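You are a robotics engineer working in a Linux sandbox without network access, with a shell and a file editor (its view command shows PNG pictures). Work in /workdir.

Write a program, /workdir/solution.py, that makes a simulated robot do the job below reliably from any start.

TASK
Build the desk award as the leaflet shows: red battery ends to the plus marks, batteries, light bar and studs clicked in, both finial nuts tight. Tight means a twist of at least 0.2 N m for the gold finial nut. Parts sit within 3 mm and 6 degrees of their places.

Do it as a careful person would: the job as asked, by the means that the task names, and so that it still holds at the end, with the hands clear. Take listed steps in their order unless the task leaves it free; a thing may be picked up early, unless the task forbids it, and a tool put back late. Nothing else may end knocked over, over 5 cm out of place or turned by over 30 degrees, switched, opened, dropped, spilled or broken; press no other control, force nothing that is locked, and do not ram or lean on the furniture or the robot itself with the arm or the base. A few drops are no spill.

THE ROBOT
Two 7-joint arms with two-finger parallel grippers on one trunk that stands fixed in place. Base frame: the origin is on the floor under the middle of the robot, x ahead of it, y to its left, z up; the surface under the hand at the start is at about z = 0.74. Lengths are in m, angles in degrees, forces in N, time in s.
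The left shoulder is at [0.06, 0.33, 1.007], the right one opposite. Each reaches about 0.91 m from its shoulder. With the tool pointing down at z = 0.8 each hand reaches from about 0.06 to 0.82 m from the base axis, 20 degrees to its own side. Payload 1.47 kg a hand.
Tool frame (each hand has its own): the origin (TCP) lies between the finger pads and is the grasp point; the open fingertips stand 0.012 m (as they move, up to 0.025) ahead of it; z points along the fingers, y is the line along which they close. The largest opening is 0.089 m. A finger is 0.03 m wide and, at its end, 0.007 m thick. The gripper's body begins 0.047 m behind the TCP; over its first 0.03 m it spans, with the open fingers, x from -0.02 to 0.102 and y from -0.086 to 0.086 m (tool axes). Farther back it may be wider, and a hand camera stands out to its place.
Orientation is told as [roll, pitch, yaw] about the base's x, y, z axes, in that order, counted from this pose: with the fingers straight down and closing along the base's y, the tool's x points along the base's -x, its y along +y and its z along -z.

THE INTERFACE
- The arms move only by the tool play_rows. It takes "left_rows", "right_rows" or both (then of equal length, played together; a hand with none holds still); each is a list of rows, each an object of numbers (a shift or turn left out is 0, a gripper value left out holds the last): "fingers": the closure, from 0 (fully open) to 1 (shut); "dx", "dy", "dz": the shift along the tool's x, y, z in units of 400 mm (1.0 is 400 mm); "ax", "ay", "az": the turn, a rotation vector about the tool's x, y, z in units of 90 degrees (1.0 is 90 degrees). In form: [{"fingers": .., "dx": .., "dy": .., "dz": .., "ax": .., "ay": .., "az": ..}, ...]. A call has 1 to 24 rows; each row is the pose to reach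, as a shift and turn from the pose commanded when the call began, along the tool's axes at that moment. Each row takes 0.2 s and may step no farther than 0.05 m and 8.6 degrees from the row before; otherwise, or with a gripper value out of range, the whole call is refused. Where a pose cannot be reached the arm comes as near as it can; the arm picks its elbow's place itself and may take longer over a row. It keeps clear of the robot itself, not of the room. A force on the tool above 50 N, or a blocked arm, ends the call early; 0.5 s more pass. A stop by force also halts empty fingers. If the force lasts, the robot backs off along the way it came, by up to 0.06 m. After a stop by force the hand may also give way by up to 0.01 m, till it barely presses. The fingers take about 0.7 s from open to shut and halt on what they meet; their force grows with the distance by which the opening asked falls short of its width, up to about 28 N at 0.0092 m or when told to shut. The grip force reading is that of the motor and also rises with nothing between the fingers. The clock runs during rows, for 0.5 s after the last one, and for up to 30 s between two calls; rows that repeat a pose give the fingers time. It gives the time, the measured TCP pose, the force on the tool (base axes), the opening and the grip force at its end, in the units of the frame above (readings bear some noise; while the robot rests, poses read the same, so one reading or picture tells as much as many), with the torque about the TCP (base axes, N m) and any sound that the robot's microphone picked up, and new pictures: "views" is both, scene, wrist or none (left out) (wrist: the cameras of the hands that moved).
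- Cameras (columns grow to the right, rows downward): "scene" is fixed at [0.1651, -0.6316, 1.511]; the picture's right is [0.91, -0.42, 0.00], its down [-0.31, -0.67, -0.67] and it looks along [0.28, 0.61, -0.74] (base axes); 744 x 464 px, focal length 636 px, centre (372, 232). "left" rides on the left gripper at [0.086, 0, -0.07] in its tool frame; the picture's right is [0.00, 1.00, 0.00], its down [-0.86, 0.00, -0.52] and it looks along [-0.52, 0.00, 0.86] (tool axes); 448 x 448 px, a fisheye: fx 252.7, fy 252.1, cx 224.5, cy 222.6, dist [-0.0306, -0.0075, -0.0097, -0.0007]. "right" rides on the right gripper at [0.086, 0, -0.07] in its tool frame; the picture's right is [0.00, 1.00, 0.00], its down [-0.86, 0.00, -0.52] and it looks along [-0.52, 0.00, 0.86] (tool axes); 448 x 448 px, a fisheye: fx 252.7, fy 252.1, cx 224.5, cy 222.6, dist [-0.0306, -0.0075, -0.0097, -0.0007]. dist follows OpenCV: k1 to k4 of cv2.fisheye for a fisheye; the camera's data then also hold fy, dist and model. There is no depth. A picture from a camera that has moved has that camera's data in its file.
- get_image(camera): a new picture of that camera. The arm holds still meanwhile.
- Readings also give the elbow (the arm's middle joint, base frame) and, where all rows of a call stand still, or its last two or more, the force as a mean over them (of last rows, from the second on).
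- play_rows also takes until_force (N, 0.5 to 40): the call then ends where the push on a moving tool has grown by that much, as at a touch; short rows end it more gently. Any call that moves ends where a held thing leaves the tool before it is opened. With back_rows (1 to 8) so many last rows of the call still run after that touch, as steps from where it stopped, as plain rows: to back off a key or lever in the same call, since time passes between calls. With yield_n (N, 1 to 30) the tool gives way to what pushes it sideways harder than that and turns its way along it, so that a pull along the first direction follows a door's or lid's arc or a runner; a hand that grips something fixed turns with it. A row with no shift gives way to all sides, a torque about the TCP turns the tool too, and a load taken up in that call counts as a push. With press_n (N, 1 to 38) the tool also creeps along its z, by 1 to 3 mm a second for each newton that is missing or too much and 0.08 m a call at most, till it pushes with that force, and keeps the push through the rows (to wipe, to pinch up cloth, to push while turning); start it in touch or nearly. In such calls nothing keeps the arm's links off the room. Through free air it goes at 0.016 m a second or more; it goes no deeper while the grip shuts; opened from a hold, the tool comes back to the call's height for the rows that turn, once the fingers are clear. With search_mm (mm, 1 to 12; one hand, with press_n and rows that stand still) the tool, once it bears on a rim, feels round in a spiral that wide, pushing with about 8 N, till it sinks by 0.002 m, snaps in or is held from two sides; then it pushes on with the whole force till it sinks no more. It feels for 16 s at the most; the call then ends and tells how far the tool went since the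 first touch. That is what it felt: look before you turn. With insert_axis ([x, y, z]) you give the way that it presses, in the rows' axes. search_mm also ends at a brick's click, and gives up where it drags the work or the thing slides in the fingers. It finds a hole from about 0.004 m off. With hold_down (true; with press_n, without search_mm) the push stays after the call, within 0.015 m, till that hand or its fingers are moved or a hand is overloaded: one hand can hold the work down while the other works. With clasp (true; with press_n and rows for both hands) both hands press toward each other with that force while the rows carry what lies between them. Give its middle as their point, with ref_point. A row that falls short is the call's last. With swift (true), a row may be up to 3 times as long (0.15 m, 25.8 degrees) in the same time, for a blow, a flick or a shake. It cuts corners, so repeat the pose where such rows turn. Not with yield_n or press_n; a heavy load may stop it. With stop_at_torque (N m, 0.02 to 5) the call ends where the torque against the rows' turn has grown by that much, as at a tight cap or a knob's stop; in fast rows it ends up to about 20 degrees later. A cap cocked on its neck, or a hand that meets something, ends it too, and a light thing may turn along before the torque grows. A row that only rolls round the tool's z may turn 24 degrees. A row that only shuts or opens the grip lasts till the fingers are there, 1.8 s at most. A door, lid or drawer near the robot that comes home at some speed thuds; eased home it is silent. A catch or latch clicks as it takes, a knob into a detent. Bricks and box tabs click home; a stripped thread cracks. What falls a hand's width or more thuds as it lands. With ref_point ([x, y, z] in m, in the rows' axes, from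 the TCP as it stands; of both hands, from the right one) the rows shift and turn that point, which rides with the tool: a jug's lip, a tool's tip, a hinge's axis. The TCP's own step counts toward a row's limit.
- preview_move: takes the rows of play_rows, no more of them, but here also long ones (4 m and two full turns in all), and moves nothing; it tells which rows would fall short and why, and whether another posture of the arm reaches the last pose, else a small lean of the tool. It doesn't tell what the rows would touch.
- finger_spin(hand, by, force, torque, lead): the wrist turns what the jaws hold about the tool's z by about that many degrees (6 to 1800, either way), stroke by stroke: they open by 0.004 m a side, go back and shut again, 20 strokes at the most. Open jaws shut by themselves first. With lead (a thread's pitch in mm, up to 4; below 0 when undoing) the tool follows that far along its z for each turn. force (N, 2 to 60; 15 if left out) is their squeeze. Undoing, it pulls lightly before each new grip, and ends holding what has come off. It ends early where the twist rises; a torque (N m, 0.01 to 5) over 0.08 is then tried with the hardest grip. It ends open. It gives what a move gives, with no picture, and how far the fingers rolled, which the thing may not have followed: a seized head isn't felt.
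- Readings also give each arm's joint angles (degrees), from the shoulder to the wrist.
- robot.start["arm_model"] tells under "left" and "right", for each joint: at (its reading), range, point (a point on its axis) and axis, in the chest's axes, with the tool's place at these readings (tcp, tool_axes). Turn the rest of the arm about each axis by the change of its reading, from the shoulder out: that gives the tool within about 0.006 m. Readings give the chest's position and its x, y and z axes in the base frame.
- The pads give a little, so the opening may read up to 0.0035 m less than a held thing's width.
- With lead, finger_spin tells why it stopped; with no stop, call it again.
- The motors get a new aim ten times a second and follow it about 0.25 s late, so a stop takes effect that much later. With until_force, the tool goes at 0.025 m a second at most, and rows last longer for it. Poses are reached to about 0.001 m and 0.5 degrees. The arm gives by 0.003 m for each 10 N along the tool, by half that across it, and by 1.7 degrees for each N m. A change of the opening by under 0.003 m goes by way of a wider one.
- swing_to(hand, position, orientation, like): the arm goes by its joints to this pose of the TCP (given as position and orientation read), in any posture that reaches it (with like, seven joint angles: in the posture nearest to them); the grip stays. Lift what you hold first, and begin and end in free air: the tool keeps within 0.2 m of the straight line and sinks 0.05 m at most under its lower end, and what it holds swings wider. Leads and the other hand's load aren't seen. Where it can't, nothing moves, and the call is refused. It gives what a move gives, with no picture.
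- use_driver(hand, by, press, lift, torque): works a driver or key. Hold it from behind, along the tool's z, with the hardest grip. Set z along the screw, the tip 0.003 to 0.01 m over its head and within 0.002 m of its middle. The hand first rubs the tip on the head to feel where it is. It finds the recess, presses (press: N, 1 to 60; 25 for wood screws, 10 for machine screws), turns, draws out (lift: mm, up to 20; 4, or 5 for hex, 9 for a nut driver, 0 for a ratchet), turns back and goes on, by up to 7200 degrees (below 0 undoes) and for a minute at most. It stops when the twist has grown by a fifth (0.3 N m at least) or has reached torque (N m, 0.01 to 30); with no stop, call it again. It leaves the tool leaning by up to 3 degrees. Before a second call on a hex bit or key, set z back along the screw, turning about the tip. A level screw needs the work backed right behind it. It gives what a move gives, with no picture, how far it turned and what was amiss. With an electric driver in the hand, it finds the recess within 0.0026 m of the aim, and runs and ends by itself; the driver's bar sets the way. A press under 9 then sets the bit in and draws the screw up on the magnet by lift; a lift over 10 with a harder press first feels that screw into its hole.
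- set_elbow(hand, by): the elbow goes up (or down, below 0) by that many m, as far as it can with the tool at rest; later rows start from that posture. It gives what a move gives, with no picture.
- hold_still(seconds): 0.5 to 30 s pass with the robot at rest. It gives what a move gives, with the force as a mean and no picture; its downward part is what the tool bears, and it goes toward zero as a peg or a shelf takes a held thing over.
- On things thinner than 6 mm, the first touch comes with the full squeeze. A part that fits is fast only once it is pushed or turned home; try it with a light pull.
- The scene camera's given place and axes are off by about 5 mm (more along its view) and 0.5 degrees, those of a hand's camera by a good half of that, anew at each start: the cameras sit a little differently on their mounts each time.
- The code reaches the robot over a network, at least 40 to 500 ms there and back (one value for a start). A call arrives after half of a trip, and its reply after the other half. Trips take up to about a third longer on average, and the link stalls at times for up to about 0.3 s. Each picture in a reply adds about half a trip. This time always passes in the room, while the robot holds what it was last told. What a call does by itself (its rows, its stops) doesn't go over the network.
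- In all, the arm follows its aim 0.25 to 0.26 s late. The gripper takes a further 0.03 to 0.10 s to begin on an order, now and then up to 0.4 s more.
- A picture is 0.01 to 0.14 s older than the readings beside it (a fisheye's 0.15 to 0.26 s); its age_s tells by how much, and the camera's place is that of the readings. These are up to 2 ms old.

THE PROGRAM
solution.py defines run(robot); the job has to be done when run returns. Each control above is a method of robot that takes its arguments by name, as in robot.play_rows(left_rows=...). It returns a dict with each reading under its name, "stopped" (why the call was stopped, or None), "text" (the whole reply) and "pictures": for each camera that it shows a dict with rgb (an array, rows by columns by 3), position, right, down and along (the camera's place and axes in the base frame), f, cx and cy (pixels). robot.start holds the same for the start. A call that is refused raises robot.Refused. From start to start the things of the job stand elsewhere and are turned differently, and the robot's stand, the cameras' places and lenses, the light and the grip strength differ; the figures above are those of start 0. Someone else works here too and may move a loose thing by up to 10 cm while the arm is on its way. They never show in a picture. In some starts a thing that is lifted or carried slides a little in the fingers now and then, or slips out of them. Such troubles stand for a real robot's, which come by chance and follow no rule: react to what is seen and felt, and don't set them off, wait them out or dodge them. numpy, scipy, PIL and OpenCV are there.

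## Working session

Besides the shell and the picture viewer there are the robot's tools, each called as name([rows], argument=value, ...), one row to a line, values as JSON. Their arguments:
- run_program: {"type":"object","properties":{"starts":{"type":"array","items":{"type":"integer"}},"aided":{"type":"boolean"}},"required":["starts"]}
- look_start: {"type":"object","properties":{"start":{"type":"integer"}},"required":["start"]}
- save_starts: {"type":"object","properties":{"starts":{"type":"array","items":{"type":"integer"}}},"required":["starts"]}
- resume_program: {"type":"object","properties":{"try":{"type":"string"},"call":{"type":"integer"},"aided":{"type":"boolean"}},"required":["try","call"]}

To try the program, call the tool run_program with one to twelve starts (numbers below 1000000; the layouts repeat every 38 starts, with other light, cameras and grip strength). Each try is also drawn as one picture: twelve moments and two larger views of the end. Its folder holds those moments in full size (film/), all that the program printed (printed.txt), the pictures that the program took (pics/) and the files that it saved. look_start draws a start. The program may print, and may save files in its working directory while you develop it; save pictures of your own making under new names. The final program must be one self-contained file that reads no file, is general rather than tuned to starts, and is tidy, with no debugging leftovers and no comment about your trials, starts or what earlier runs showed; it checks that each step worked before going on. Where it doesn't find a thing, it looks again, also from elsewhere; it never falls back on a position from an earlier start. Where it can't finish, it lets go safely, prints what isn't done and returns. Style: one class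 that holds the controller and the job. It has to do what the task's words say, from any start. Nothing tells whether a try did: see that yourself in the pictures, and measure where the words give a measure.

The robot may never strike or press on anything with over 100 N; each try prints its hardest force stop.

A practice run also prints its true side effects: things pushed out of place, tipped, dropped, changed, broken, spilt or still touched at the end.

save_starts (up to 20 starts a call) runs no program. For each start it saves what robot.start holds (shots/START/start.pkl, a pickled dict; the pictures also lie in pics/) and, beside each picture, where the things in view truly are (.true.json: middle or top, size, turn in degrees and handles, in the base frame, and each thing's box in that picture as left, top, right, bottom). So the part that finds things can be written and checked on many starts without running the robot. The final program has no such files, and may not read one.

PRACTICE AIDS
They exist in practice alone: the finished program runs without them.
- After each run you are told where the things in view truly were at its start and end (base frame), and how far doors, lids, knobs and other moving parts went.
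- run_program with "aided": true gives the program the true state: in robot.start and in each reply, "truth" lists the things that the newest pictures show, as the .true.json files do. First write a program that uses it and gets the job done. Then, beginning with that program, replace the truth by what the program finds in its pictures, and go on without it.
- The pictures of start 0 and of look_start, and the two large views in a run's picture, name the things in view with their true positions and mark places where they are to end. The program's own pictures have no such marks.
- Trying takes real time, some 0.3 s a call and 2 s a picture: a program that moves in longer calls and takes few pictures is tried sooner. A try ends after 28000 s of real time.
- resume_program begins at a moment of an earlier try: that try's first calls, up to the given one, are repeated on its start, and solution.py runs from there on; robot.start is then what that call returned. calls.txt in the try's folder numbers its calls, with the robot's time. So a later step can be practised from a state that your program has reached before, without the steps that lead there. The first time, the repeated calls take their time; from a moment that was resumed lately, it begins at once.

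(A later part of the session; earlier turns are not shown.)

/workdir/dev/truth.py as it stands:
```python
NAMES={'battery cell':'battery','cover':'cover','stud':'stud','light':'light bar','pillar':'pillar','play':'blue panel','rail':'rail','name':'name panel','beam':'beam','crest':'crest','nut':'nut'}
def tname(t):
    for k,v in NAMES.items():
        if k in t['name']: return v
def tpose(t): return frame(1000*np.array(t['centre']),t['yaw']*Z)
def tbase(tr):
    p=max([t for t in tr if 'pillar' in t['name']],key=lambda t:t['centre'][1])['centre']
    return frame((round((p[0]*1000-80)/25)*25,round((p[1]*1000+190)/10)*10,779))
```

```bash
cd /workdir && cat src/d_look.py src/f_find.py
```

```text
    # ------------------------------------------------------------ taking pictures

    def view_of(self, hand, reply):
        picture = reply['pictures'][hand]
        u, _, vt = np.linalg.svd(np.array([picture['right'], picture['down'], picture['along']], float).T)
        pose = frame(1000 * np.array(picture['position']))
        pose[:3, :3] = u @ vt
        rgb = np.array(picture['rgb'], np.uint8)
        view = SimpleNamespace(
            hand=hand, rgb=rgb, smooth=cv2.GaussianBlur(rgb.astype(np.float32), (0, 0), 0.6), odds=None, masks={},
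            nominal=pose, tool=self.tool(hand), opening=self.opening(hand), focal=np.array([picture['f'], picture['fy']]),
            centre=np.array([picture['cx'], picture['cy']]) - 0.5, bend=np.array(picture['dist']))
        self.aim([view])
        return view

    def look(self, hand, pose=None, opening=None):
        """A picture of the hand's camera, from this tool pose or from where the hand stands."""
        if pose is None:
            return self.view_of(hand, self.go(hand, [self.tool(hand)] * 2, views='wrist'))
        return self.view_of(hand, self.travel(hand, pose, opening, views='wrist'))

    @staticmethod
    def camera_at(position, heading, pitch=0):
        """The tool pose that has its camera at this place; at a pitch of 31 the camera looks straight down."""
        tool = tool_pose((0, 0, 0), heading) @ frame(turn=pitch * Y)
        return moved(tool, position - carry(tool, CAMERA))

    def raised(self, hand, tool, relief, opening=None):
        """The pose, lifted as far as it takes to keep hand and load well clear of everything."""
        return moved(tool, -min(0, leeway(relief[-1:], carry(tool, self.outline(hand, opening)))[0]) * Z)

    def survey_views(self, hand):
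        self.use(hand)
        side = SIDE[hand]
        return [self.look(hand, self.camera_at(np.array([x, y * side, 1090]), heading * side, pitch), WIDEST)
                for x, y, heading, pitch in ((300, 470, 90, 5), (390, 400, 0, 10), (520, 380, 0, 22), (510, 130, 0, 22), (370, 130, 0, 15))]

    def base_views(self, hand):
        """Pictures of the base from three sides and two heights, which show how the camera sits on the hand."""
        self.use(hand)
        middle, relief, views = self.base.pose[:3, 3], self.relief(), []
        outward = bearing(middle - SHOULDER[hand])
        for heading, height, back in ((outward - 105, 1030, 50), (0, 915, 20), (outward + 105, 1030, 50)):
            for nearer in range(0, 200, 20):
                place = middle + carry(frame(turn=heading * Z), back * X) - carry(frame(turn=outward * Z), nearer * X)
                tool = self.raised(hand, self.camera_at(np.array([*place[:2], height]), heading), relief)
                if self.strain(hand, tool) < 3:
                    views.append(self.look(hand, tool))
                    break
        return views

    def side_view(self, hand, tool, opening):
        """A picture of what lies at a tool pose, from the side of the way in."""
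        relief = self.relief()
        hover = self.raised(hand, tool @ frame(-45 * Z), relief, opening)
        level = frame(turn=heading_and_lean(tool)[0] * Z)
        asides = [self.raised(hand, moved(hover, carry(level, shift)), relief, opening)
                  for shift in ((-50, 75, 15), (-50, -75, 15), (0, 85, 15), (0, -85, 15), (-70, 0, 10), (40, 50, 25), (40, -50, 25))]
        aside = min(enumerate(asides), key=lambda pair: pair[0] / 4 + pair[1][2, 3] / 30 + self.strain(hand, pair[1]))[1]
        return self.look(hand, aside, opening)

    def close_views(self, hand, tool, opening):
        """Two pictures of what lies at a tool pose: one from the side, one from just short of it."""
        hover = self.raised(hand, tool @ frame(-45 * Z), self.relief(), opening)
        return [self.side_view(hand, tool, opening), self.look(hand, hover, opening)]

    def views_over(self, spot):
        """Pictures of a spot and its surroundings from three sides."""
        hand = HANDS[int(spot[1] < 0)]
        self.use(hand)
        relief, views = self.relief(), []
        for around_z in (0, 120, 240):
            place = np.clip(spot + carry(frame(turn=around_z * Z), 75 * X), (300, -560, 1010), (700, 560, 1010))
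            outward = bearing(place - SHOULDER[hand])
            tools = [self.raised(hand, self.camera_at(place, outward + twist, 15), relief, WIDEST) for twist in (0, -50, 50)]
            tool = min(tools, key=lambda tool: self.strain(hand, tool) + carry(inverse(tool), spot)[0] / -100)
            if np.isfinite(self.strain(hand, tool)):
                views.append(self.look(hand, tool, WIDEST))
        return views

    # ------------------------------------------------------------ finding things

    def climb(self, poses, merit, jolt, spreads):
        """Betters the best of the poses by ever smaller random jolts and returns the winner with its merit."""
        merits = merit(poses, 50)
        order = np.argsort(-merits)[:300]
        cells = np.column_stack([poses[order, :2, 3] / 30, np.abs(poses[order, 2, :3]) * 0.8, poses[order, :2, 0] * 1.4]).round()
        poses = poses[order[np.sort(np.unique(cells, axis=0, return_index=True)[1])]]
        for number, spread in enumerate(spreads):
            lines = poses[:max(1, round(14 * 0.68 ** number))]
            brood = np.repeat(lines[:, None], 40 if number < 3 else 60, 1)
            brood[:, 1:] = jolt(brood[:, 1:].reshape(-1, 4, 4), spread).reshape(len(lines), -1, 4, 4)
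            merits = merit(brood.reshape(-1, 4, 4), 60 + 25 * number).reshape(len(lines), -1)
            poses = brood[range(len(lines)), merits.argmax(1)][np.argsort(-merits.max(1))]
        return poses[0], merits.max()

    def jolted(self, poses, solid, spread, freedom):
        """The poses, shifted and turned at random along some of the free axes, their points moving by about the spread."""
        noise = self.random.normal(0, spread, (len(poses), 6)) * (self.random.random((len(poses), 6)) < freedom)
        axes = poses[:, :3, :3]
        levers = np.sqrt(np.sum(np.diff(solid.bounds, axis=0) ** 2 * (1 - axes ** 2), -1) / 8)
        jolted = moved(poses, noise[:, :3])
        jolted[:, :3, :3] = Rotation.from_rotvec(noise[:, 3:] / levers).as_matrix() @ axes
        return jolted

    def resting_height(self, solid, poses):
        """The height of the middle at which the solid, posed so, touches mat, table or base."""
        points = carry(poses, np.vstack([solid.corners, solid.edge[::len(solid.edge) // 50]]))
        return poses[..., 2, 3] + (self.ground(points) - points[..., 2]).max(-1)

    def guesses(self, solid, clues, count, near):
        """Random resting poses of a solid that put it on pixels of its main colour."""
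        colour = np.bincount(solid.colours).argmax()
        eyes, lines = [], []
        for view, odds, _ in clues:
            patches = np.uint8(odds[colour] > 50).reshape(len(view.rgb), -1)
            pixels = np.argwhere(cv2.erode(patches, np.ones((3, 3), np.uint8)))[:, ::-1]
            lines.append(sight_lines(view, pixels[::1 + len(pixels) // 2000]))
            eyes.append(np.tile(view.pose[:3, 3], (len(lines[-1]), 1)))
        eyes, lines = np.vstack(eyes), np.vstack(lines)
        hits = eyes + lines * (MAT_TOP + 15 - eyes[:, 2:]) / lines[:, 2:].clip(None, -0.3)
        useful = np.flatnonzero((lines[:, 2] < -0.3) & near(hits, 60))
        if len(useful) < 20:
            return np.zeros((0, 4, 4))
        _, cells, crowds = np.unique((hits[useful, :2] // 25) @ (1000, 1), return_inverse=True, return_counts=True)
        chances = np.minimum(1, 40 / crowds[cells])
        drawn = self.random.choice(useful, count, p=chances / chances.sum())
        sides = Rotation.from_rotvec(np.outer([0] * 5 + [90, -90, 180], X).tolist() + [90 * Y, -90 * Y], degrees=True)
        turns = Rotation.from_rotvec(np.outer(self.random.uniform(0, 2 * np.pi, count), Z)) * sides[self.random.integers(0, 10, count)]
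        poses = np.tile(np.eye(4), (count, 1, 1))
        poses[:, :3, :3] = turns.as_matrix()
        spots = turns.apply(solid.skin[self.random.choice(np.flatnonzero(solid.colours == colour), count)])
        heights = MAT_TOP - 2 - carry(poses, solid.corners)[..., 2].min(1) + spots[:, 2]
        poses[:, :3, 3] = eyes[drawn] + lines[drawn] * ((heights - eyes[drawn, 2]) / lines[drawn, 2])[:, None] - spots
        poses[:, 2, 3] = self.resting_height(solid, poses)
        return poses

    def search(self, name, views, old=None, decoy=None):
        """The likeliest place of a part in the pictures, anywhere or close to where it was known to be, or None."""
        solid = self.kit[name].solid
        clues = self.clues(views, solid, old)

        def near(points, slack=0):
            x, y = (points[..., k] - self.base.pose[k, 3] for k in (0, 1))
            on_bench = (x > -265) & (x < 300) & (y > -580) & (y < 460)
            if decoy:
                return on_bench & (length(points - decoy.pose[:3, 3]) > 50)
            if old:
                return on_bench & (length((points - old.pose[:3, 3])[..., :2]) < 12 + solid.bounds[1, 0] + slack)
            return on_bench

        def merit(poses, points):
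            lying = np.abs(poses[:, 2, :3]).argmax(1)
            lift = poses[:, 2, 3] - self.ground(poses[:, :3, 3]) - np.diff(solid.bounds, axis=0)[0, lying] / 2
            likely = np.exp(-0.015 * lift.clip(0)) * np.interp(poses[:, 2, 2], (-1, 0, 0.7), (0.8, 0.95, 1))
            backed, _, filled = np.sum(backing(solid, poses, clues, points), 1)
            return backed / np.sqrt(filled + 50) * np.where(backed > 0, likely, 1) - 1e3 * ~near(poses[:, :3, 3])

        def jolt(poses, spread):
            lift = (poses[:, 2, 3] - self.resting_height(solid, poses)) * self.random.integers(0, 2, len(poses))
            poses = self.jolted(poses, solid, spread, (0.7, 0.7, 0, 0.3, 0.3, 0.6))
            lift += self.random.normal(0, spread, len(poses)) * (self.random.random(len(poses)) < 0.15)
            poses[:, 2, 3] = self.resting_height(solid, poses) + lift.clip(0)
            return poses

        starts, poses = [old.pose] if old else [], self.guesses(solid, clues, 1500 if old else 4000, near)
        if len(poses):
            starts.append(self.climb(poses, merit, jolt, (7, 5, 4, 3, 2.5, 2, 1.5, 1.2, 1, 0.7))[0])
            starts += self.tumbled(name, starts[-1], merit)
        trials = [trial for start in starts for trial in self.variants(name, start, views, old)]
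        if not trials:
            return None
        poses = np.array([trial.pose for trial in trials])
        backed, _, filled = backing(solid, poses, clues, 600)
        scores = 200 * backed.sum(0) / np.sqrt((filled.sum(0) + 10) * (filled.sum(0).max() + 10)) + 10 * poses[:, 2, 2]
        scores[0] += 22 * bool(old)
        best = np.argmax(scores + [trial.support for trial in trials])
        find = self.right_way_up(trials[best], views, old)
        find.merit, find.share = merit(poses[best, None], 400)[0], np.sort(backed[:, best] / (filled[:, best] + 10))[-2:].mean()
        return find

    def tumbled(self, name, pose, merit):
        """The likeliest other ways in which a part that looks much the same from all sides may lie at this spot."""
        kind, poses = self.kit[name], []
        for tumble in kind.tumbles:
            trials = moved(np.tile(tumble, (40, 1, 1)), carry(pose, kind.solid.skin).mean(0) - carry(tumble, kind.solid.skin).mean(0))
            trials[:, :2, 3] += self.random.normal(0, 1.5, (40, 2))
            trials[:, 2, 3] = self.resting_height(kind.solid, trials)
            merits = merit(trials, 200)
            poses.append((merits.max(), trials[merits.argmax()]))
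        return [pose for _, pose in sorted(poses, key=lambda pair: -pair[0])[:5]]

    def right_way_up(self, find, views, old):
        """Tells by its marks which way up a part lies; failing those it stands upright or has tipped off the mat's front edge."""
        kind, start = self.kit[find.name], find.pose
        if kind.flips:
            find.pose = max((start @ flip for flip in kind.flips),
                            key=lambda pose: self.marking(kind, pose, views) + 0.4 * pose[2, 2] ** 3 - 0.2 * pose[0, 2])
            if find.pose[:3, 2] @ start[:3, 2] < 0.9:
                self.fit_edges(find, views, find.spread, (2, 1.5), instead_of=old)
        return find

    def marking(self, kind, pose, views):
        """Positive where a picture shows a part's marks as this pose has them, negative where all that face them don't."""
        verdicts = []
        for view, face in itertools.product(views, kind.marks):
            eye, points = view.pose[:3, 3], carry(pose, face.points.reshape(-1, 3)).reshape(face.points.shape)
            pixels = project(view, points)
            seen = in_picture(view, pixels).all(0) & ~hidden([own_hand(view)], points[0], eye)
            if unit(eye - pose[:3, 3]) @ pose[:3, :3] @ face.normal > 0.3 and seen.mean() > 0.5:
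                blue = np.log(sample(view.smooth, pixels[:, seen])[..., 2] + 12)
                verdicts.append(face.weight * np.clip(np.median(blue[1:].min(0) - blue[0]) / face.contrast - 1, -1, 1))
        return max(verdicts, default=0)

    def variants(self, name, pose, views, old):
        """Fits of a part's edges from near a pose, set level if that fits as well, in each way that fills the same room."""
        def fitted(start, spread, reaches):
            trial = SimpleNamespace(name=name, solid=solid, pose=start, spread=spread)
            self.fit_edges(trial, views, spread, reaches, instead_of=old)
            return trial

        solid = self.kit[name].solid
        views = [view for view in views if length(project(view, pose[:3, 3]) - view.centre) < 280]
        best = fitted(pose, (3, 3, 2, 6, 6, 6), (3, 2.5, 2, 1.5))
        level = self.settled(best, best.pose)
        corners = carry(level, solid.corners)
        apart = np.abs(corners - carry(best.pose, solid.corners))[:, 2].max()
        if apart < 10:
            flat = fitted(level, (3, 3, 0.15, 0.1, 0.1, 5), (4, 3, 2, 1.5))
            steady = corners[:, 2].min() < self.ground(level[:3, 3]) + 1
            if flat.fit > best.fit - steady * (0.3 if apart < 4 else 0.1):
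                best = flat
        return [fitted(best.pose @ guise, best.spread, (2, 1.5)) for guise in self.kit[name].guises]

    def missing(self):
        """The kinds of part of which fewer are known than the award needs."""
        known = [part.name for part in self.loose + self.placed + [load for load in self.held.values() if load]]
        return [name for name in self.kit if known.count(name) < sum(step[0] == name for step in STEPS)]

    def gather(self, views):
        """Searches the pictures for the missing parts; where two claim the same spot, the better backed one gets it."""
        finds, second_looks = {}, [False, True]
        while True:
            finds.update({name: self.search(name, views) for name in self.missing() if name not in finds})
            coloured = [find for find in finds.values() if find and find.share > 0.4]
            sound = [find for find in coloured if find.fit > 0.45]
            if sound:
                best = finds.pop(max(sound, key=lambda find: find.merit * find.fit).name)
                self.loose.append(best)
                room = carry(best.pose, best.solid.edge[::3])
                finds = {name: find for name, find in finds.items()
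                         if not find or length(room[:, None] - carry(find.pose, find.solid.edge[::9])).min() > 12}
            elif coloured and second_looks:
                elsewhere = second_looks.pop(0)
                finds.update({find.name: self.search(find.name, views, decoy=find if elsewhere else None) for find in coloured})
            else:
                return

    def forget(self, part, spot=None):
        """Takes a part off the map; a spot tells where to look for it again."""
        self.loose = [other for other in self.loose if other is not part]
        self.spots += [] if spot is None else [spot.copy()]

    def review(self, views, wanted=None):
        """Measures the wanted part, and any that the pictures contradict, anew, and looks for missing ones."""
        for part in sorted(self.loose, key=lambda part: part is not wanted):
            if part is not wanted:
                offsets = [length(project(view, part.pose[:3, 3]) - view.centre) for view in views]
                backed, told = self.colours_for(part, views[np.argmin(offsets)]) if min(offsets) < 200 else (0, 0)
                if told < 150 or backed > 0:
                    continue
            find = self.search(part.name, views, part)
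            if find and find.share > -0.1 and find.fit > 0.3 and find.share + find.fit > 0.65:
                part.pose = find.pose
            else:
                self.forget(part, part.pose[:3, 3])
        self.gather(views)

    def colours_for(self, part, view):
        """The pixels of a picture that speak for a part less those against it, and all that tell anything."""
        return backing(part.solid, part.pose[None], self.clues([view], part.solid, part), 400)[:2, 0, 0]

    def shows(self, view, part):
        """Whether a picture's edges and colours bear out that a part is where it is thought to be."""
        backed, told = self.colours_for(part, view)
        trial = SimpleNamespace(solid=part.solid, pose=part.pose)
        return self.fit_edges(trial, [view], FIRM, (3, 2, 1.5), instead_of=part) + 0.25 * backed / (told + 30) > 0.5

    def find_base(self, views):
        solid = self.base.solid
        clues = self.clues(views, solid)
        poses = np.array([frame((x, y, BASE_TOP)) for x in range(330, 700, 12) for y in range(-220, 260, 12)])
        self.base.pose = self.climb(
            poses, lambda poses, points: backing(solid, poses, clues, 2 * points)[0].sum(0),
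            lambda poses, spread: self.jolted(poses, solid, spread, (1, 1, 0, 0, 0, 0.3)), (6, 4, 3, 2, 1.5, 1))[0]
        return self.fit_edges(self.base, views, (10, 10, 0.1, 0.01, 0.01, 2), (6, 5, 4, 3, 2, 1.5), mounts=True)
```

```bash
cd /workdir && cat src/g_hold.py src/h_fit.py src/i_job.py src/z_run.py
```

```text
    # ------------------------------------------------------------ taking and setting down

    def study(self, step):
        """A plan for the step whose part has just been measured from close by."""
        for _ in range(4):
            self.seek(step[0])
            parts = [part for part in self.loose if part.name == step[0]]
            parts = [part for part in parts if self.sits(step, part, 12, 8)] or parts
            plan = self.intent = self.plan(step, parts)
            if not plan:
                for part in parts:
                    self.review(self.views_over(part.pose[:3, 3]), part)
                continue
            self.use(plan.hand)
            views = self.close_views(plan.hand, plan.poses[0] @ plan.grip, plan.openings[0])
            self.review(views, plan.part)
            shift, turn = self.misfit(plan.part, plan.poses[0])
            as_thought = self.is_among(plan.part, self.loose) and length(shift) < 10 and turn < 25
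            if as_thought and self.shows(views[-1], plan.part) and not (self.spots and self.missing()):
                relief = self.relief(plan.part)
                stops = [self.source(plan.part, relief), SimpleNamespace(**{**vars(plan.stops[1]), 'relief': relief})]
                plan = self.choose(plan.hand, plan.part, stops, plan.cost + 5)
                if plan:
                    plan.views, self.intent = views, plan
                    return plan
        raise RuntimeError('no way is seen to take the %s' % step[0])

    def pick(self, plan):
        hand, part, tool = plan.hand, plan.part, plan.poses[0] @ plan.grip
        self.travel(hand, tool @ frame(-25 * Z), plan.openings[0])
        view = self.reach_round(plan)
        part.pose = self.twin_nearest(part, part.pose, plan.poses[0])
        if not self.shows(view, part):
            raise RuntimeError('the %s is not between the fingers' % part.name)
        self.fit_edges(part, plan.views + [view], FIRM, (3, 2, 1.5))
        self.grasp(plan)
        self.forget(part)

    def reach_round(self, plan):
        """Slides the open fingers gently round the part and returns a picture from there."""
        hand, tool = plan.hand, plan.poses[0] @ plan.grip
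        reply = self.play(hand, [tool @ frame(-8 * Z), tool @ frame(-4 * Z), tool], stride=5, until_force=5)
        if reply['stopped'] and carry(inverse(self.tool(hand)), tool[:3, 3])[2] > 3.5:
            raise RuntimeError('the fingers meet something on their way to the %s' % plan.part.name)
        if not reply['stopped']:
            self.settle(hand, tool, 0.6)
        return self.look(hand)

    def grasp(self, plan):
        hand, part = plan.hand, plan.part
        self.play(hand, [self.tool(hand)] * 4, opening=0)
        if not -4 < self.opening(hand) - plan.width < 2.5:
            raise RuntimeError('the fingers have not closed on the %s' % part.name)
        planned, seen = inverse(plan.grip), inverse(self.tool(hand)) @ part.pose
        part.grip = self.slid(planned, *(seen - planned)[[0, 2], 3], turn_of(seen @ plan.grip)[1])
        part.width, self.held[hand] = plan.width, part

    def hand_over(self, offer):
        """Passes the held part to the other hand and returns that hand's plan."""
        giver, part, taking = offer.hand, offer.part, self.plan_taking(offer)
        if not taking:
            raise RuntimeError('the %s cannot be passed on' % part.name)
        self.hover(giver, offer.poses[1], 0)
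        self.settle(giver, offer.poses[1] @ inverse(part.grip), 0.6)
        tool = taking.poses[0] @ taking.grip
        try:
            self.travel(taking.hand, tool @ frame(-70 * Z), taking.openings[0])
            self.go(taking.hand, [tool @ frame(-25 * Z)] * 2, stride=15)
            part.pose = self.tool(giver) @ part.grip
            self.fit_edges(part, [self.reach_round(taking)], FIRM, (3, 2, 1.5))
            self.grasp(taking)
        except RuntimeError:
            self.withdraw(taking.hand, taking.openings[0])
            raise
        self.held[giver], self.intent = None, taking
        taking.poses[0], taking.openings[0] = taking.poses[1], taking.openings[1]
        self.withdraw(giver, offer.openings[1] + 8)
        return taking

    def withdraw(self, hand, opening):
        self.play(hand, [self.tool(hand)] * 4, opening)
        self.back_off(hand, 70)
        self.park(hand)

    @staticmethod
    def slid(grip, x, z, turn):
        """A part's pose in the hand after it has slid along the pads and turned on them."""
        return frame(grip[:3, 3] + (x, 0, z), turn * Y) @ moved(grip, -grip[:3, 3])

    def gauge(self, hand, view):
        """Measures in a picture how the held part now sits between the fingers."""
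        load, axes = self.held[hand], view.tool[:3, :3]
        if self.opening(hand) < load.width - 4.5:
            raise RuntimeError('the %s has slipped out' % load.name)
        load.pose = known = view.tool @ load.grip
        clues = self.clues([view], load.solid, load)

        def merit(poses, points):
            backed, _, filled = backing(load.solid, poses, clues, 2 * points)[:, 0]
            slides = (poses - known)[:, :3, 3] @ axes
            return backed / np.sqrt(filled + 50) * (1 - np.sum((slides / (40, 1, 70)) ** 2, 1))

        def jolt(poses, spread):
            grips, noise = inverse(view.tool) @ poses, self.random.normal(0, spread, (len(poses), 3))
            return view.tool @ np.array([self.slid(grip, *slide) for grip, slide in zip(grips, noise * (1, 1.5, 1.5))])

        likeliest = self.climb(jolt(np.tile(known, (300, 1, 1)), 3), merit, jolt, (1.2, 0.6))[0]
        firm, slipped = (SimpleNamespace(solid=load.solid, pose=pose) for pose in (known, likeliest))
        self.fit_edges(firm, [view], (0.4, 1, 0.4, 0.3, 0.7, 0.5), (3, 2, 1.5), axes)
        self.fit_edges(slipped, [view], (2, 1, 4, 0.3, 4, 0.5), (4, 3, 2, 1.5), axes, prior=known)
        seen = inverse(view.tool) @ (slipped if slipped.fit > firm.fit + 0.1 else firm).pose
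        load.grip = self.slid(load.grip, *(seen - load.grip)[[0, 2], 3], turn_of(seen @ inverse(load.grip))[1])

    def hover(self, hand, pose, height):
        """Brings the held part over a pose and measures its seat in the hand there."""
        self.gauge(hand, self.look(hand, moved(pose, height * Z) @ inverse(self.held[hand].grip)))

    def height_over(self, hand, pose):
        return (self.tool(hand) @ self.held[hand].grip - pose)[2, 3]

    def line_up(self, hand, pose, heights):
        """Brings the held part down over a pose in short steps, each of which makes up for the arm's last error."""
        for height in heights:
            if self.play(hand, [moved(pose, height * Z) @ inverse(self.held[hand].grip)], until_force=4)['stopped']:
                break

    def sink(self, hand, pose, edges=(0,), force=5):
        """Lowers the held part till it touches or is past a pose, slowly near the heights where it may meet an edge."""
        here, poses = self.tool(hand), []
        start = height = self.height_over(hand, pose)
        while height > -4:
            height -= force / 2.5 if min(abs(height - 2 - edge) for edge in edges) < 5 else 5
            poses.append(moved(here, (height - start) * Z))
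        if poses:
            self.play(hand, poses, until_force=force)

    def let_go(self, hand, opening):
        """Opens the hand and returns the part, posed where it was held."""
        part, self.held[hand] = self.held[hand], None
        part.pose = self.tool(hand) @ part.grip
        self.loose.append(part)
        self.play(hand, [self.tool(hand)] * 4, opening)
        return part

    def back_off(self, hand, distance=45, **options):
        """Draws the empty hand back along its fingers."""
        return self.play(hand, [self.tool(hand) @ frame(-distance * Z)] * 3, stride=12, **options)

    def set_down(self, hand, pose, opening, height=25):
        self.hover(hand, pose, height)
        self.line_up(hand, pose, (12, 7))
        self.sink(hand, pose, force=3)
        part = self.let_go(hand, opening)
        if self.kit[part.name].rights_itself:
            part.pose = self.settled(part, part.pose)
        self.back_off(hand)

    # ------------------------------------------------------------ fitting

    def press(self, hand, force, turn=0, **options):
        """Pushes straight down with this force, turning clockwise meanwhile if asked."""
        here = self.tool(hand)
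        turned = frame(here[:3, 3], -turn * Z) @ moved(here, -here[:3, 3])
        down = [float(part) for part in -here[2, :3]]
        return self.play(hand, [here] * 5 + [turned] * 2, press_n=force, insert_axis=down, **options)

    def has_clicked(self):
        return self.heard.rfind('snap') > self.heard.rfind('pop')

    def place_of(self, step, part):
        return self.twin_nearest(part, self.goal(step), part.pose)

    def misfit(self, part, pose):
        """How far a part is shifted and turned from a pose, leaving aside turns that make no difference."""
        turn = turn_of(inverse(self.twin_nearest(part, pose, part.pose)) @ part.pose) * (1 - self.kit[part.name].spins)
        return (part.pose - pose)[:3, 3], np.abs(turn).max()

    def sits(self, step, part, height, aside=4.5):
        """Whether a part is in its place, or straight over it by no more than this height."""
        shift, turn = self.misfit(part, self.goal(step))
        return length(shift[:2]) < aside and shift[2] < height and turn < 10

    def insert(self, step, plan):
        """Lowers the held part into its place, and starts afresh from above if it does not find the way in."""
        hand, seat, kind, entry = plan.hand, plan.poses[1], self.kit[step[0]], self.entry(step)
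        taken = plan.part.grip
        for _ in range(2):
            self.hover(hand, seat, entry + 14)
            doubt = max(0, (plan.part.grip - taken)[2, 3])
            if (self.slide_in if kind.in_grooves else self.drop_in)(hand, seat, entry, doubt):
                return
            self.play(hand, [moved(self.tool(hand), (entry + 14 - self.height_over(hand, seat)) * Z)], stride=8)
        raise RuntimeError('the %s does not go in' % step[0])

    def drop_in(self, hand, seat, entry, doubt):
        """Lowers a part, feeling round where it meets an edge; it may be held higher than it seems by the doubt."""
        kind = self.kit[self.held[hand].name]
        self.line_up(hand, seat, entry + np.array([11, 8, 6, 4]))
        for searches in range(4):
            fast = kind.clicks and self.has_clicked()
            guided = searches and 'sank' in (self.press(hand, 10, search_mm=2 + searches)['stopped'] or '')
            self.sink(hand, seat, (0, entry))
            if kind.clicks and kind.slack < 4:
                self.press(hand, kind.clicks)
            if fast or self.height_over(hand, seat) + (0 if searches else doubt) <= kind.slack:
                return True
            if guided and not kind.clicks and self.height_over(hand, seat) <= kind.slack + 7:
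                self.gauge(hand, self.look(hand))
                if self.height_over(hand, seat) <= kind.slack or searches > 1:
                    return True
        return kind.clicks and self.has_clicked()

    def slide_in(self, hand, seat, entry, doubt):
        """Lowers a long part into both grooves, too lightly to turn it between the pads.

        An end that meets a pillar shows in the wrist's torque, and the next try is made further from that pillar.
        """
        mouth, offset = moved(seat, entry * Z), np.zeros(3)
        self.line_up(hand, mouth, (11, 8))
        for sidestep in (0, 0, 1.5, 0, 0, -3, 0, 0, 0):
            self.line_up(hand, mouth @ frame(offset), (6, 4.5, 3))
            self.sink(hand, seat, (0, entry), 2.5)
            if self.height_over(hand, mouth) + doubt > -5:
                self.press(hand, 3)
            if self.height_over(hand, mouth) + doubt < -5:
                self.sink(hand, seat, force=3.5)
                if self.height_over(hand, seat) + doubt > 1.8:
                    self.press(hand, 6)
                    self.sink(hand, seat, force=3.5)
                return self.height_over(hand, seat) < 8
            force, torque = (np.dot(self.state['%s_wrist_%s' % (hand, reading)], seat[:3, 1]) for reading in ('force', 'torque'))
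            offset = np.clip(offset + (1.4 * np.sign(torque), sidestep + force / 2, 0), -3, 3)
        return False

    def push_home(self, hand, part):
        """Presses on a part with shut fingertips till it, or the light bar under it, clicks; returns pictures of it."""
        top = part.pose[:3, 3] + (carry(part.pose, part.solid.corners)[:, 2].max() - part.pose[2, 3] + tip_reach(0)) * Z
        stop = self.stop([], self.relief(part), 'fit')
        tools = [tool_pose(top, heading) for heading in range(0, 360, 10)]
        tool = min(tools, key=lambda tool: self.strain(hand, tool) + self.crowding(stop, tool, 0)[0])
        self.travel(hand, moved(tool, 12 * Z), 0)
        self.settle(hand, moved(tool, 6 * Z), 0.6)
        self.play(hand, [moved(tool, -8 * Z)], stride=2.5, until_force=5)
        for force in (14, 22, 30):
            if not self.has_clicked():
                self.press(hand, force)
        self.back_off(hand, 25)
        return self.close_views(hand, tool, 40)

    def screw(self, hand, seat):
        """Runs the held nut down its rod and tightens it."""
        self.press(hand, 4, turn=50)
        turned = 0
        while turned < 3600:
            reply = self.call('finger_spin', hand=hand, by=600, force=15, torque=TIGHT, lead=THREAD_PITCH)
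            turned += abs(reply.get('fingers rolled', 600))
            if 'rose to the torque' in (reply['stopped'] or ''):
                return
            if 'nothing' in (reply['stopped'] or ''):
                break
            here = self.tool(hand)
            self.settle(hand, tool_pose((*seat[:2, 3], here[2, 3]), heading_and_lean(here)[0]))
        raise RuntimeError('the nut does not tighten')

    def fit(self, step, plan):
        """Puts the part in its place unless it is there, makes it fast, and checks it."""
        hand, part, kind, views = plan.hand, plan.part, self.kit[step[0]], plan.views
        there = self.sits(step, part, kind.slack + (1.5 if kind.clicks else 0.4))
        if not there or step[0] == 'nut':
            self.pick(plan)
            if not there:
                self.insert(step, plan)
            if step[0] == 'nut':
                self.screw(hand, plan.poses[1])
            self.let_go(hand, max(plan.openings[1], self.opening(hand)))
            tool = self.tool(hand)
            views = [self.look(hand), self.view_of(hand, self.back_off(hand, 40, views='wrist'))]
            views.insert(0, self.side_view(hand, tool, None))
        if (kind.clicks or kind.in_grooves) and not self.has_clicked():
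            self.check(step, part, views, 7)
            views = self.push_home(hand, part)
            if kind.clicks and not self.has_clicked():
                raise RuntimeError('the %s does not click in' % step[0])
        self.check(step, part, views, 3 if kind.clicks else 2.2)
        self.forget(part)
        self.placed.append(part)
        self.intent = None

    def check(self, step, part, views, height):
        """Measures a part that has been let go and makes sure that it sits in its place, or no higher than this over it."""
        part.pose = self.place_of(step, part)
        self.fit_edges(part, views, (1.5, 1.5, 1.5, 2, 2, 2), (5, 4, 3, 2, 1.5))
        if not self.shows(views[-1], part) or not self.sits(step, part, height):
            raise RuntimeError('the %s does not sit in its place' % step[0])

    # ------------------------------------------------------------ the job

    def survey(self):
        """Finds the base, learns from it how the cameras sit on the hands, and finds the parts."""
        views = [view for hand in HANDS for view in self.survey_views(hand)]
        self.cast = {hand: mat_tint([view for view in views if view.hand == hand]) for hand in HANDS}
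        if self.find_base(views) < 0.3:
            self.base.pose = None
            raise RuntimeError('the base is not to be seen')
        views += [view for hand in HANDS[::-1] for view in self.base_views(hand)]
        self.fit_edges(self.base, views, (10, 10, 0.1, 0.01, 0.01, 1), (4, 3, 2, 2, 1.5, 1.5), mounts=True)
        self.gather(views)

    def seek(self, name):
        """Looks for lost parts where they were last known, and all over the bench if none of this kind is left."""
        while self.spots and self.missing():
            self.review(self.views_over(self.spots.pop()))
        self.spots = []
        for hand in HANDS[::SIDE['left' if name in ('cover', 'rail', 'name panel', 'blue panel') else 'right']]:
            if not any(part.name == name for part in self.loose):
                self.review(self.survey_views(hand))
        for x, y in ((-170, 0), (0, 0), (-130, 300), (-130, -300), (120, 330), (60, -450)):
            if not any(part.name == name for part in self.loose):
                self.review(self.views_over(carry(self.base.pose, (x, y, -30))))

    def recover(self):
        """After a setback: puts back what is still in hand, notes what is lost, and gets the hand clear."""
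        plan = self.intent
        if not plan:
            return
        hand, load = plan.hand, self.held[plan.hand]
        similar = np.einsum('gij,ij->g', self.grips[plan.part.name].poses[:, :3, :3], plan.grip[:3, :3]) > 2.8
        self.blame[hand, plan.part.name] = self.blame.get((hand, plan.part.name), 0) + 0.5 + similar
        if load:
            self.play(hand, [self.tool(hand)] * 4, opening=0)
        if load and self.opening(hand) > load.width - 4.5:
            self.set_down(hand, plan.poses[0], plan.openings[0], 70)
        else:
            self.held[hand] = None
            self.spots += [self.tool(hand)[:3, 3]] if load else []
            self.play(hand, [self.tool(hand)] * 4, max(plan.openings[1], self.opening(hand)))
            self.back_off(hand)
            self.unwind(hand)
        self.intent = None

    def carry_out(self, step):
        """Does one step of the leaflet, trying again after setbacks."""
        self.blame, trouble = {}, None
        if self.kit[step[0]].clicks:
            self.heard = ''
        for _ in range(12):
            try:
                self.recover()
                plan = self.study(step)
                if plan.stops[1].kind == 'fit' or self.sits(step, plan.part, 3):
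                    return self.fit(step, plan)
                self.pick(plan)
                if plan.stops[1].kind == 'offer':
                    plan = self.hand_over(plan)
                self.set_down(plan.hand, plan.poses[1], plan.openings[1])
                self.intent = None
            except (RuntimeError, self.robot.Refused) as setback:
                trouble = setback
                self.note(step, setback)
        raise RuntimeError(trouble or 'the %s cannot be brought to its place' % step[0])

    def note(self, step, setback):
        print('Setback with the %s: %s' % (step[0], str(setback).split(';')[0]))

    def build(self):
        try:
            self.survey()
            while len(self.placed) < len(STEPS):
                self.carry_out(STEPS[len(self.placed)])
            print('The award is built.' if self.has_clicked() else 'Not done: a part has come unclicked under the others.')
        except (RuntimeError, self.robot.Refused) as trouble:
            print('Stopped: %s. Not done: %s.' % (trouble, ', '.join(step[0] for step in STEPS[len(self.placed):])))
        for tidy_up in [self.recover] + [functools.partial(self.park, hand) for hand in HANDS]:
            try:
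                tidy_up()
            except (RuntimeError, self.robot.Refused) as trouble:
                print('The hands are not both free and at rest: %s' % trouble)


def run(robot):
    AwardBuilder(robot).build()
```

```bash
cd /workdir && ls; ls dev; cat dev/mk.sh; cat dev/step.sh; cat dev/ld.py; ls -d tries/* | tail -15
```

```text
__pycache__
dev
pics
runs
shots
solution.py
src
start0
tmp
cam.py
chk.py
devbase.py
ed.py
epi_data.py
epi_elb.py
epi_job.py
epi_pop.py
exp_drift.py
exp_slide.py
fit0.py
fitbase.py
ins.py
ld.py
mk.sh
mo.py
par.sh
pv.py
rep.sh
step.sh
t_cal.py
t_cal2.py
t_case.py
t_case2.py
t_close.py
t_col.py
t_dbg.py
t_dbg2.py
t_dim.py
t_face.py
t_find.py
t_fix.py
t_geom.py
t_lb.py
t_lb2.py
t_lb3.py
t_nut.py
t_plan.py
t_plan2.py
t_re.py
t_refine.py
t_shown.py
t_train.py
t_why.py
t_x.py
truth.py
vw.py
vz.py
#!/bin/bash
# mk.sh [epilogue]  -> solution.py
cd /workdir
if [ -z "$1" ]; then cat src/[a-z]_*.py > solution.py
else (echo "import os; os.environ['OMP_NUM_THREADS']=os.environ['OPENBLAS_NUM_THREADS']='1'"; cat src/[a-y]_*.py dev/devbase.py dev/epi_$1.py; [ -n "$2" ] && echo "ONLY=$2") > solution.py; fi
python -m py_compile solution.py && wc -l solution.py
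#!/bin/bash
# step.sh run start name [lines]
awk -v n="$3" '/^STEP/{on=index($0,"STEP " n)==1} on' /workdir/runs/$1_start$2/log.txt | head -${4:-40} | cut -c1-${5:-170}
import os; os.environ['OMP_NUM_THREADS']=os.environ['OPENBLAS_NUM_THREADS']='1'
import pickle,glob,time,sys
_src=''.join(open(f).read() for f in sorted(glob.glob('/workdir/src/[a-y]_*.py')))
open('/tmp/_cat.py','w').write(_src)
exec(compile(_src,'/tmp/_cat.py','exec')); exec(open('/workdir/dev/truth.py').read())
cv2.setNumThreads(1)
ALLT=pickle.load(open('/workdir/tmp/allt.pkl','rb'))
def rundir(st,run='*'): return sorted(d for d in glob.glob(f'/workdir/runs/{run}_start{st}') if os.path.exists(d+'/views.pkl'))[-1]
def load(st,run='01[0-2]',want=None):
    if run=='01[0-2]' and st in (38,39,41): run='009'
    f=open(rundir(st,run)+'/views.pkl','rb'); out=[]
    while True:
        try: d=pickle.load(f)
        except Exception: break
        if want and not want(d): continue
        d['rgb']=cv2.imdecode(d['rgb'],1); d['centre']=d['centre']-(0.5 if int(rundir(st,run).split('/')[-1][:3])<=12 else 0); out.append(SimpleNamespace(**d))
    return out
def sheet(ims,cols,path='/workdir/tmp/a.png'):
    ims=list(ims); ims+=[np.zeros_like(ims[0])]*(-len(ims)%cols)
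    cv2.imwrite(path,np.vstack([np.hstack(ims[i:i+cols]) for i in range(0,len(ims),cols)])[...,::-1])
def label(im,t): return cv2.putText(np.ascontiguousarray(im),str(t),(3,13),0,.45,(0,255,255))
def prep(b,views):
    for v in views: v.smooth=cv2.GaussianBlur(v.rgb.astype(np.float32),(0,0),0.6); v.odds=None; v.masks={}
    for h in HANDS:
        U=[v for v in views if v.hand==h and v.tag=='survey'][:4]
        if U: b.cast[h]=mat_tint(U)
    b.aim(views); return views
_B=None
def builder():
    global _B
    if _B is None: _B=AwardBuilder(SimpleNamespace(start={}))
    _B.loose,_B.placed=[],[]; _B.mount={h:np.zeros(6) for h in HANDS}; return _B
def crop(v,centre,half,zoom,things=(),others=(),b=None,gain=1.):
    c=np.clip(project(v,centre),half,447-half).round().astype(int)-half
    im=cv2.resize(np.clip(v.rgb[c[1]:c[1]+2*half,c[0]:c[0]+2*half]*gain,0,255).astype(np.uint8),None,fx=zoom,fy=zoom,interpolation=cv2.INTER_CUBIC)
    for t in things:
        s=visible_edges(v,t,[o for o in others if o is not t])
        for p in (project(v,carry(t.pose,t.solid.edge[s]))-c+.5)*zoom-.5: cv2.circle(im,tuple((p*4).round().astype(int)),4,(255,0,255),-1,shift=2)
    return im
CAL=pickle.load(open('/workdir/tmp/cal.pkl','rb')) if os.path.exists('/workdir/tmp/cal.pkl') else {}
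def world(st,want=None):
    """builder with calibrated mounts and true things (index = allt index, light bar last), and the views"""
    b=builder(); V=load(st,want=want); b.base.pose,b.mount=CAL[st][0].copy(),dict(CAL[st][1]); prep(b,V)
    tr=list(ALLT[st%38]); lb=[t for v in V for t in v.truth or [] if 'light bar' in t['name']]
    for t in tr+lb[:1]:
        n=tname(t); p=SimpleNamespace(name=n,solid=b.kit[n].solid,pose=tpose(t),t=t); b.loose.append(p)
        if t['tilt']>80: p.pose=p.pose@frame(turn=90*X)
    return b,V
def closeup(V,i,p):
    return [v for v in V if v.tag=='close %d'%i]
PAL=np.array([(0,255,0),(255,0,0),(0,80,255),(255,220,0),(255,0,255),(150,70,20),(0,255,255),(0,0,0),(0,0,0)],float)
def oddsim(o):
    return (np.einsum('cyx,ck->yxk',o.clip(0)/100.,PAL)+50*(o[:7]==0).all(0)[...,None]).clip(0,255).astype(np.uint8)
def pickles(path):
    f=open(path,'rb'); out=[]
    while True:
        try: out.append(pickle.load(f))
        except Exception: return out
_RUN={}
def moment(run,st,n):
    """builder in the state it had at view n of a job run, and that view"""
    d='/workdir/runs/%03d_start%d'%(run,st)
    if d not in _RUN: _RUN.clear(); _RUN[d]=pickles(d+'/views.pkl'),pickles(d+'/world.pkl')
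    V,W=_RUN[d]; w=W[n]; b=builder(); last=W[-1]
    b.mount,b.cast,b.base.pose=dict(w['mount'] if w['base'] is not None else last['mount']),last['cast'],last['base'].copy() if w['base'] is None else w['base'].copy()
    mk=lambda n,p,**k:SimpleNamespace(name=n,solid=b.kit[n].solid,pose=p,**k)
    b.loose=[mk(*x) for x in w['loose']]; b.placed=[mk(*x,step=s) for x,s in zip(w['placed'],STEPS)]; b.spots=[]; b.blame={}
    v=getview(b,n)
    b.held={h:x and mk(x[0],v.tool@x[1],grip=x[1],width=x[2]) for h,x in w['held'].items()}
    return b,v
def getview(b,n):
    d=dict(list(_RUN.values())[0][0][n]); d['rgb']=cv2.imdecode(d['rgb'],1); v=SimpleNamespace(**d)
    v.smooth=cv2.GaussianBlur(v.rgb.astype(np.float32),(0,0),0.6); v.odds=None; v.masks={}; b.aim([v]); return v
def oddsview(b,v):
    w=SimpleNamespace(**v.__dict__); w.rgb=oddsim(colour_odds(v,b.cast[v.hand]).reshape(9,448,448)); return wls: cannot access 'tries/*': No such file or directory
```

```bash
cd /workdir && cat dev/job.py 2>/dev/null | head -150
```

```text
(no output)
```

```bash
cd /workdir && cat dev/devbase.py dev/epi_job.py; ls runs/020_start162; cat dev/t_why.py
```

```text
import os, pickle, time, traceback
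exec(open('/workdir/dev/truth.py').read())
LOG=open('log.txt','w')
def log(*a):
    LOG.write(' '.join(str(np.round(x,1).tolist()) if isinstance(x,(np.ndarray,np.floating,float)) else str(x) for x in a)+'\n'); LOG.flush()
class Dev(AwardBuilder):
    def __init__(s,robot):
        s.n=0; s.tag=''; s.nv=0; s.vf=open('views.pkl','wb'); s.truth=robot.start.get('truth')
        s.number=int(os.getcwd().split('start')[-1].split('_')[0])
        super().__init__(robot)
    def call(s,control,**k):
        s.n+=1
        r=super().call(control,**k)
        extra={a:v for a,v in r.items() if not a.startswith(('left_','right_','chest','left j','right j','stopped')) and a not in ('text','t','truth','pictures','taken','stops so far','head pan, tilt')}
        if extra or r['stopped'] and 'as was asked' not in r['stopped']: log('   >>',s.n,control,(r['stopped'] or '')[:110],str(extra)[:260])
        return r
    def view_of(s,hand,reply):
        v=super().view_of(hand,reply); v.number=s.nv; s.nv+=1
        d={k:x for k,x in v.__dict__.items() if k not in('smooth','odds','masks')}; d.update(rgb=cv2.imencode('.png',v.rgb,[cv2.IMWRITE_PNG_COMPRESSION,1])[1],tag=s.tag,call=s.n,truth=reply.get('truth'),joints=s.state[hand+'_joint angles'],t=s.state['t'])
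        v.truth=reply.get('truth')
        pickle.dump(d,s.vf); s.vf.flush()
        return v
def R(x,n=1): return str(np.round(np.array(x,float),n).tolist()).replace(' ','')
class Job(Dev):
    def true(s,name,pos):
        c=[t for t in s.truth or [] if tname(t)==name]
        if c:
            t=min(c,key=lambda t:length(1000*np.array(t['centre'])-pos)); return 1000*np.array(t['centre']),t
        return None,None
    def err(s,p,pose=None,axes=np.eye(3)):
        pose=p.pose if pose is None else pose
        c,t=s.true(p.name,pose[:3,3])
        return '' if t is None else 'err%s ty%d,%d'%(R((pose[:3,3]-c)@axes),t['yaw'],t['tilt'])
    def view_of(s,hand,reply):
        s.truth=reply.get('truth'); v=super().view_of(hand,reply)
        pickle.dump(dict(n=v.number,mount=s.mount,cast=s.cast,base=s.base.pose,loose=[(p.name,p.pose) for p in s.loose],placed=[(p.name,p.pose) for p in s.placed],held={h:p and (p.name,p.grip,p.width) for h,p in s.held.items()}),s.wf); s.wf.flush()
        return v
    def T(s): return 't%d c%d v%d'%(s.state['t'],s.n,s.nv)
    def survey_views(s,h): s.tag='survey'; return super().survey_views(h)
    def base_views(s,h): s.tag='base'; return super().base_views(h)
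    def views_over(s,spot): s.tag='over'; log('  over',R(spot,0),s.missing(),s.T()); return super().views_over(spot)
    def close_views(s,*a): s.tag='close'; return super().close_views(*a)
    def gather(s,views):
        n=len(s.loose); super().gather(views)
        for p in s.loose[n:]: log('  found',p.name,R(p.pose[:3,3],0),'y%d t%d s%.2f f%.2f'%(bearing(p.pose[:3,0]),slant(p.pose[:3,2]),p.share,p.fit))
        if s.missing(): log('  MISSING',s.missing())
    def search(s,name,views,old=None,decoy=None):
        f=super().search(name,views,old,decoy)
        if old: log('  re',name,*(('d'+R((f.pose-old.pose)[:3,3]),'y%d t%d s%.2f f%.2f'%(bearing(f.pose[:3,0]),slant(f.pose[:3,2]),f.share,f.fit),s.err(f)) if f else ('LOST',R(old.pose[:3,3],0))),'v%d'%s.nv)
        return f
    def carry_out(s,step): log('STEP',step[0],step[1][1],s.T(),'cpu%d'%time.process_time()); return super().carry_out(step)
    def pick(s,p):
        s.tag='pick'
        log('  plan',p.hand,p.stops[1].kind.replace('rest','relay'),'%.1f'%p.cost,R(p.poses[0][:3,3],0),'>',R(p.poses[1][:3,3],0),'lean',R([slant(-(q@p.grip)[:3,2]) for q in p.poses],0),'head',R([heading_and_lean(q@p.grip)[0] for q in p.poses],0),'grip',R(p.grip[:3,3],0),p.openings)
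        super().pick(p); log('  held w%.1f'%s.opening(p.hand),R((p.part.grip-inverse(p.grip))[:3,3]),s.T())
    def hand_over(s,o):
        s.tag='pass'; t=super().hand_over(o)
        log('  passed w%.1f'%s.opening(t.hand),R((t.part.grip-inverse(t.grip))[:3,3]),'>',R(t.poses[1][:3,3],0),'grip',R(t.grip[:3,3],0),s.T()); return t
    def reach_round(s,p):
        try: return super().reach_round(p)
        finally:
            d=carry(inverse(s.tool(p.hand)),(p.poses[0]@p.grip)[:3,3])
            if length(d)>1: log('  reach short',R(d),'F',R(s.state[p.hand+'_wrist_force'],0),'c%d'%s.n)
    def gauge(s,h,v):
        l=s.held[h]; g=l.grip; super().gauge(h,v); A=v.tool[:3,:3]
        log('  gauge',R([*(l.grip-g)[[0,2],3],turn_of(l.grip@inverse(g))[1]]),s.err(l,v.tool@g,A),'v%d'%v.number)
    def hover(s,*a): s.tag='hover'; super().hover(*a); s.tag='in'
    def sink(s,h,pose,*a,**k):
        super().sink(h,pose,*a,**k); s.seat_=pose
        log('  sink',R((s.tool(h)@s.held[h].grip-pose)[:3,3]),'F',R(s.state[h+'_wrist_force'],0),'c%d'%s.n)
    def press(s,h,f,**k):
        r=super().press(h,f,**k)
        log('  press',f,k or '',R((s.tool(h)@s.held[h].grip-s.seat_)[:3,3]) if s.held[h] else R(s.tool(h)[:3,3]),'F',R(s.state[h+'_wrist_force'],0),'M',R(s.state[h+'_wrist_torque'][:2],2),'c%d'%s.n); return r
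    def check(s,step,p,views,hh):
        try: super().check(step,p,views,hh)
        finally:
            c,t=s.true(p.name,p.pose[:3,3]); g=s.place_of(step,p)
            log('  check',R((p.pose-g)[:3,3]),R(turn_of(p.pose@inverse(g)),0),'f%.2f s%.2f'%(p.fit,(lambda b,t:b/(t+30))(*s.colours_for(p,views[-1]))),'' if t is None else 'TRUE%s y%d t%d'%(R(c-(s.base.pose@frame(step[1]))[:3,3]),t['yaw'],t['tilt']),'v%d'%s.nv)
    def note(s,step,e): log('  SETBACK',str(e)[:140],s.T())
    def call(s,control,**k):
        r=AwardBuilder.call(s,control,**k); s.n+=1; st=r['stopped'] or ''
        x=[str(r[a]) if a=='heard' else '%s=%s'%(a[:50],str(r[a])[:150]) for a in r if a in('heard','fingers rolled') or control!='set_elbow' and ('out of reach' in a or 'short' in a)]
        if x or st and 'as was asked' not in st: log('   >>',s.n,st.split(';')[0][-70:],*x,*([R(s.tool(k['hand'])[:3,3]),s.state[k['hand']+'_orientation']] if control=='finger_spin' else []))
        return r
def run(robot):
    import gc
    if globals().get('ONLY'): STEPS[:]=[STEPS[k] for k in ONLY]
    b=Job(robot); b.wf=open('world.pkl','wb')
    if 'RES' in globals():
        f=open('/workdir/runs/%03d_start%d/world.pkl'%RES[:2],'rb')
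        for _ in range(RES[2]+1): w=pickle.load(f)
        b.mount,b.cast,b.base.pose=w['mount'],w['cast'],w['base']
        mk=lambda n,p:SimpleNamespace(name=n,solid=b.kit[n].solid,pose=p)
        b.loose=[mk(*x) for x in w['loose']]; b.placed=[mk(*x) for x in w['placed']]
        b.survey=lambda:None; b.heard='snap'
        if 'UPTO' in globals(): STEPS[UPTO:]=[]
    try:
        if 'EXP' in globals(): exec(open('/workdir/dev/exp_%s.py'%EXP).read(),globals()); experiment(b)
        else: b.build()
    except Exception: log(traceback.format_exc()); raise
    log('END',len(b.placed),b.T(),'cpu%d'%time.process_time())
calls.txt
film
film.png
log.txt
pics
printed.txt
solution.py
views.pkl
world.pkl
exec(open('/workdir/dev/ld.py').read())
# t_why.py "[(run,st,view,stepindex),..]"
for run,st,n,k in eval(sys.argv[1]):
    b,v=moment(run,st,n); step=STEPS[k]; part=[p for p in b.loose if p.name==step[0]][0]; relief=b.relief(part); G=b.grips[part.name]
    print('==',st,part.name,(part.pose[:3,3]-b.base.pose[:3,3]).round(),part.pose[:3,3].round(),'up',part.pose[:3,2].round(2),'x',part.pose[:3,0].round(2))
    src=b.source(part,relief); sl=b.kit[part.name].rights_itself
    rest=b.rest(part,relief,[frame(turn=t*unit(X+.23*Y)) for t in {0,sl}],[0]*len({0,sl}))
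    for h in HANDS:
        c0=b.rough_costs(h,src,G.poses,G.widths).min(1); c1=b.rough_costs(h,rest,G.poses,G.widths).min(1)
        ang=lambda m:sorted(set(np.round(slant(-G.poses[m,:3,2])).astype(int).tolist()))
        both=np.isfinite(c0+c1); print(st,h,'src',ang(np.isfinite(c0)),'rest',ang(np.isfinite(c1)),'both',both.sum(),(c0+c1+G.costs).min().round(1))
        for g in np.argsort(c0+c1+G.costs)[:min(3,both.sum())]:
            cs=b.rough_costs(h,src,G.poses[g:g+1],G.widths[g:g+1])[0]; cr=b.rough_costs(h,rest,G.poses[g:g+1],G.widths[g:g+1])[0]
            print('   ',G.poses[g,:3,3].round(),c0[g].round(1),c1[g].round(1),b.crowding(src,src.poses[cs.argmin()]@G.poses[g],G.widths[g]),b.crowding(rest,rest.poses[cr.argmin()]@G.poses[g],G.widths[g]),round(gap(hand_boxes(G.widths[g]+2),G.poses[g],part.solid.cloud),1))
    t=time.time(); p=b.plan(step,[part]); print('plan',p and (p.hand,p.stops[1].kind,round(p.cost,1),p.poses[1][:3,3].round(),p.poses[1][:3,2].round(2)),'%.1fs'%(time.time()-t))
```

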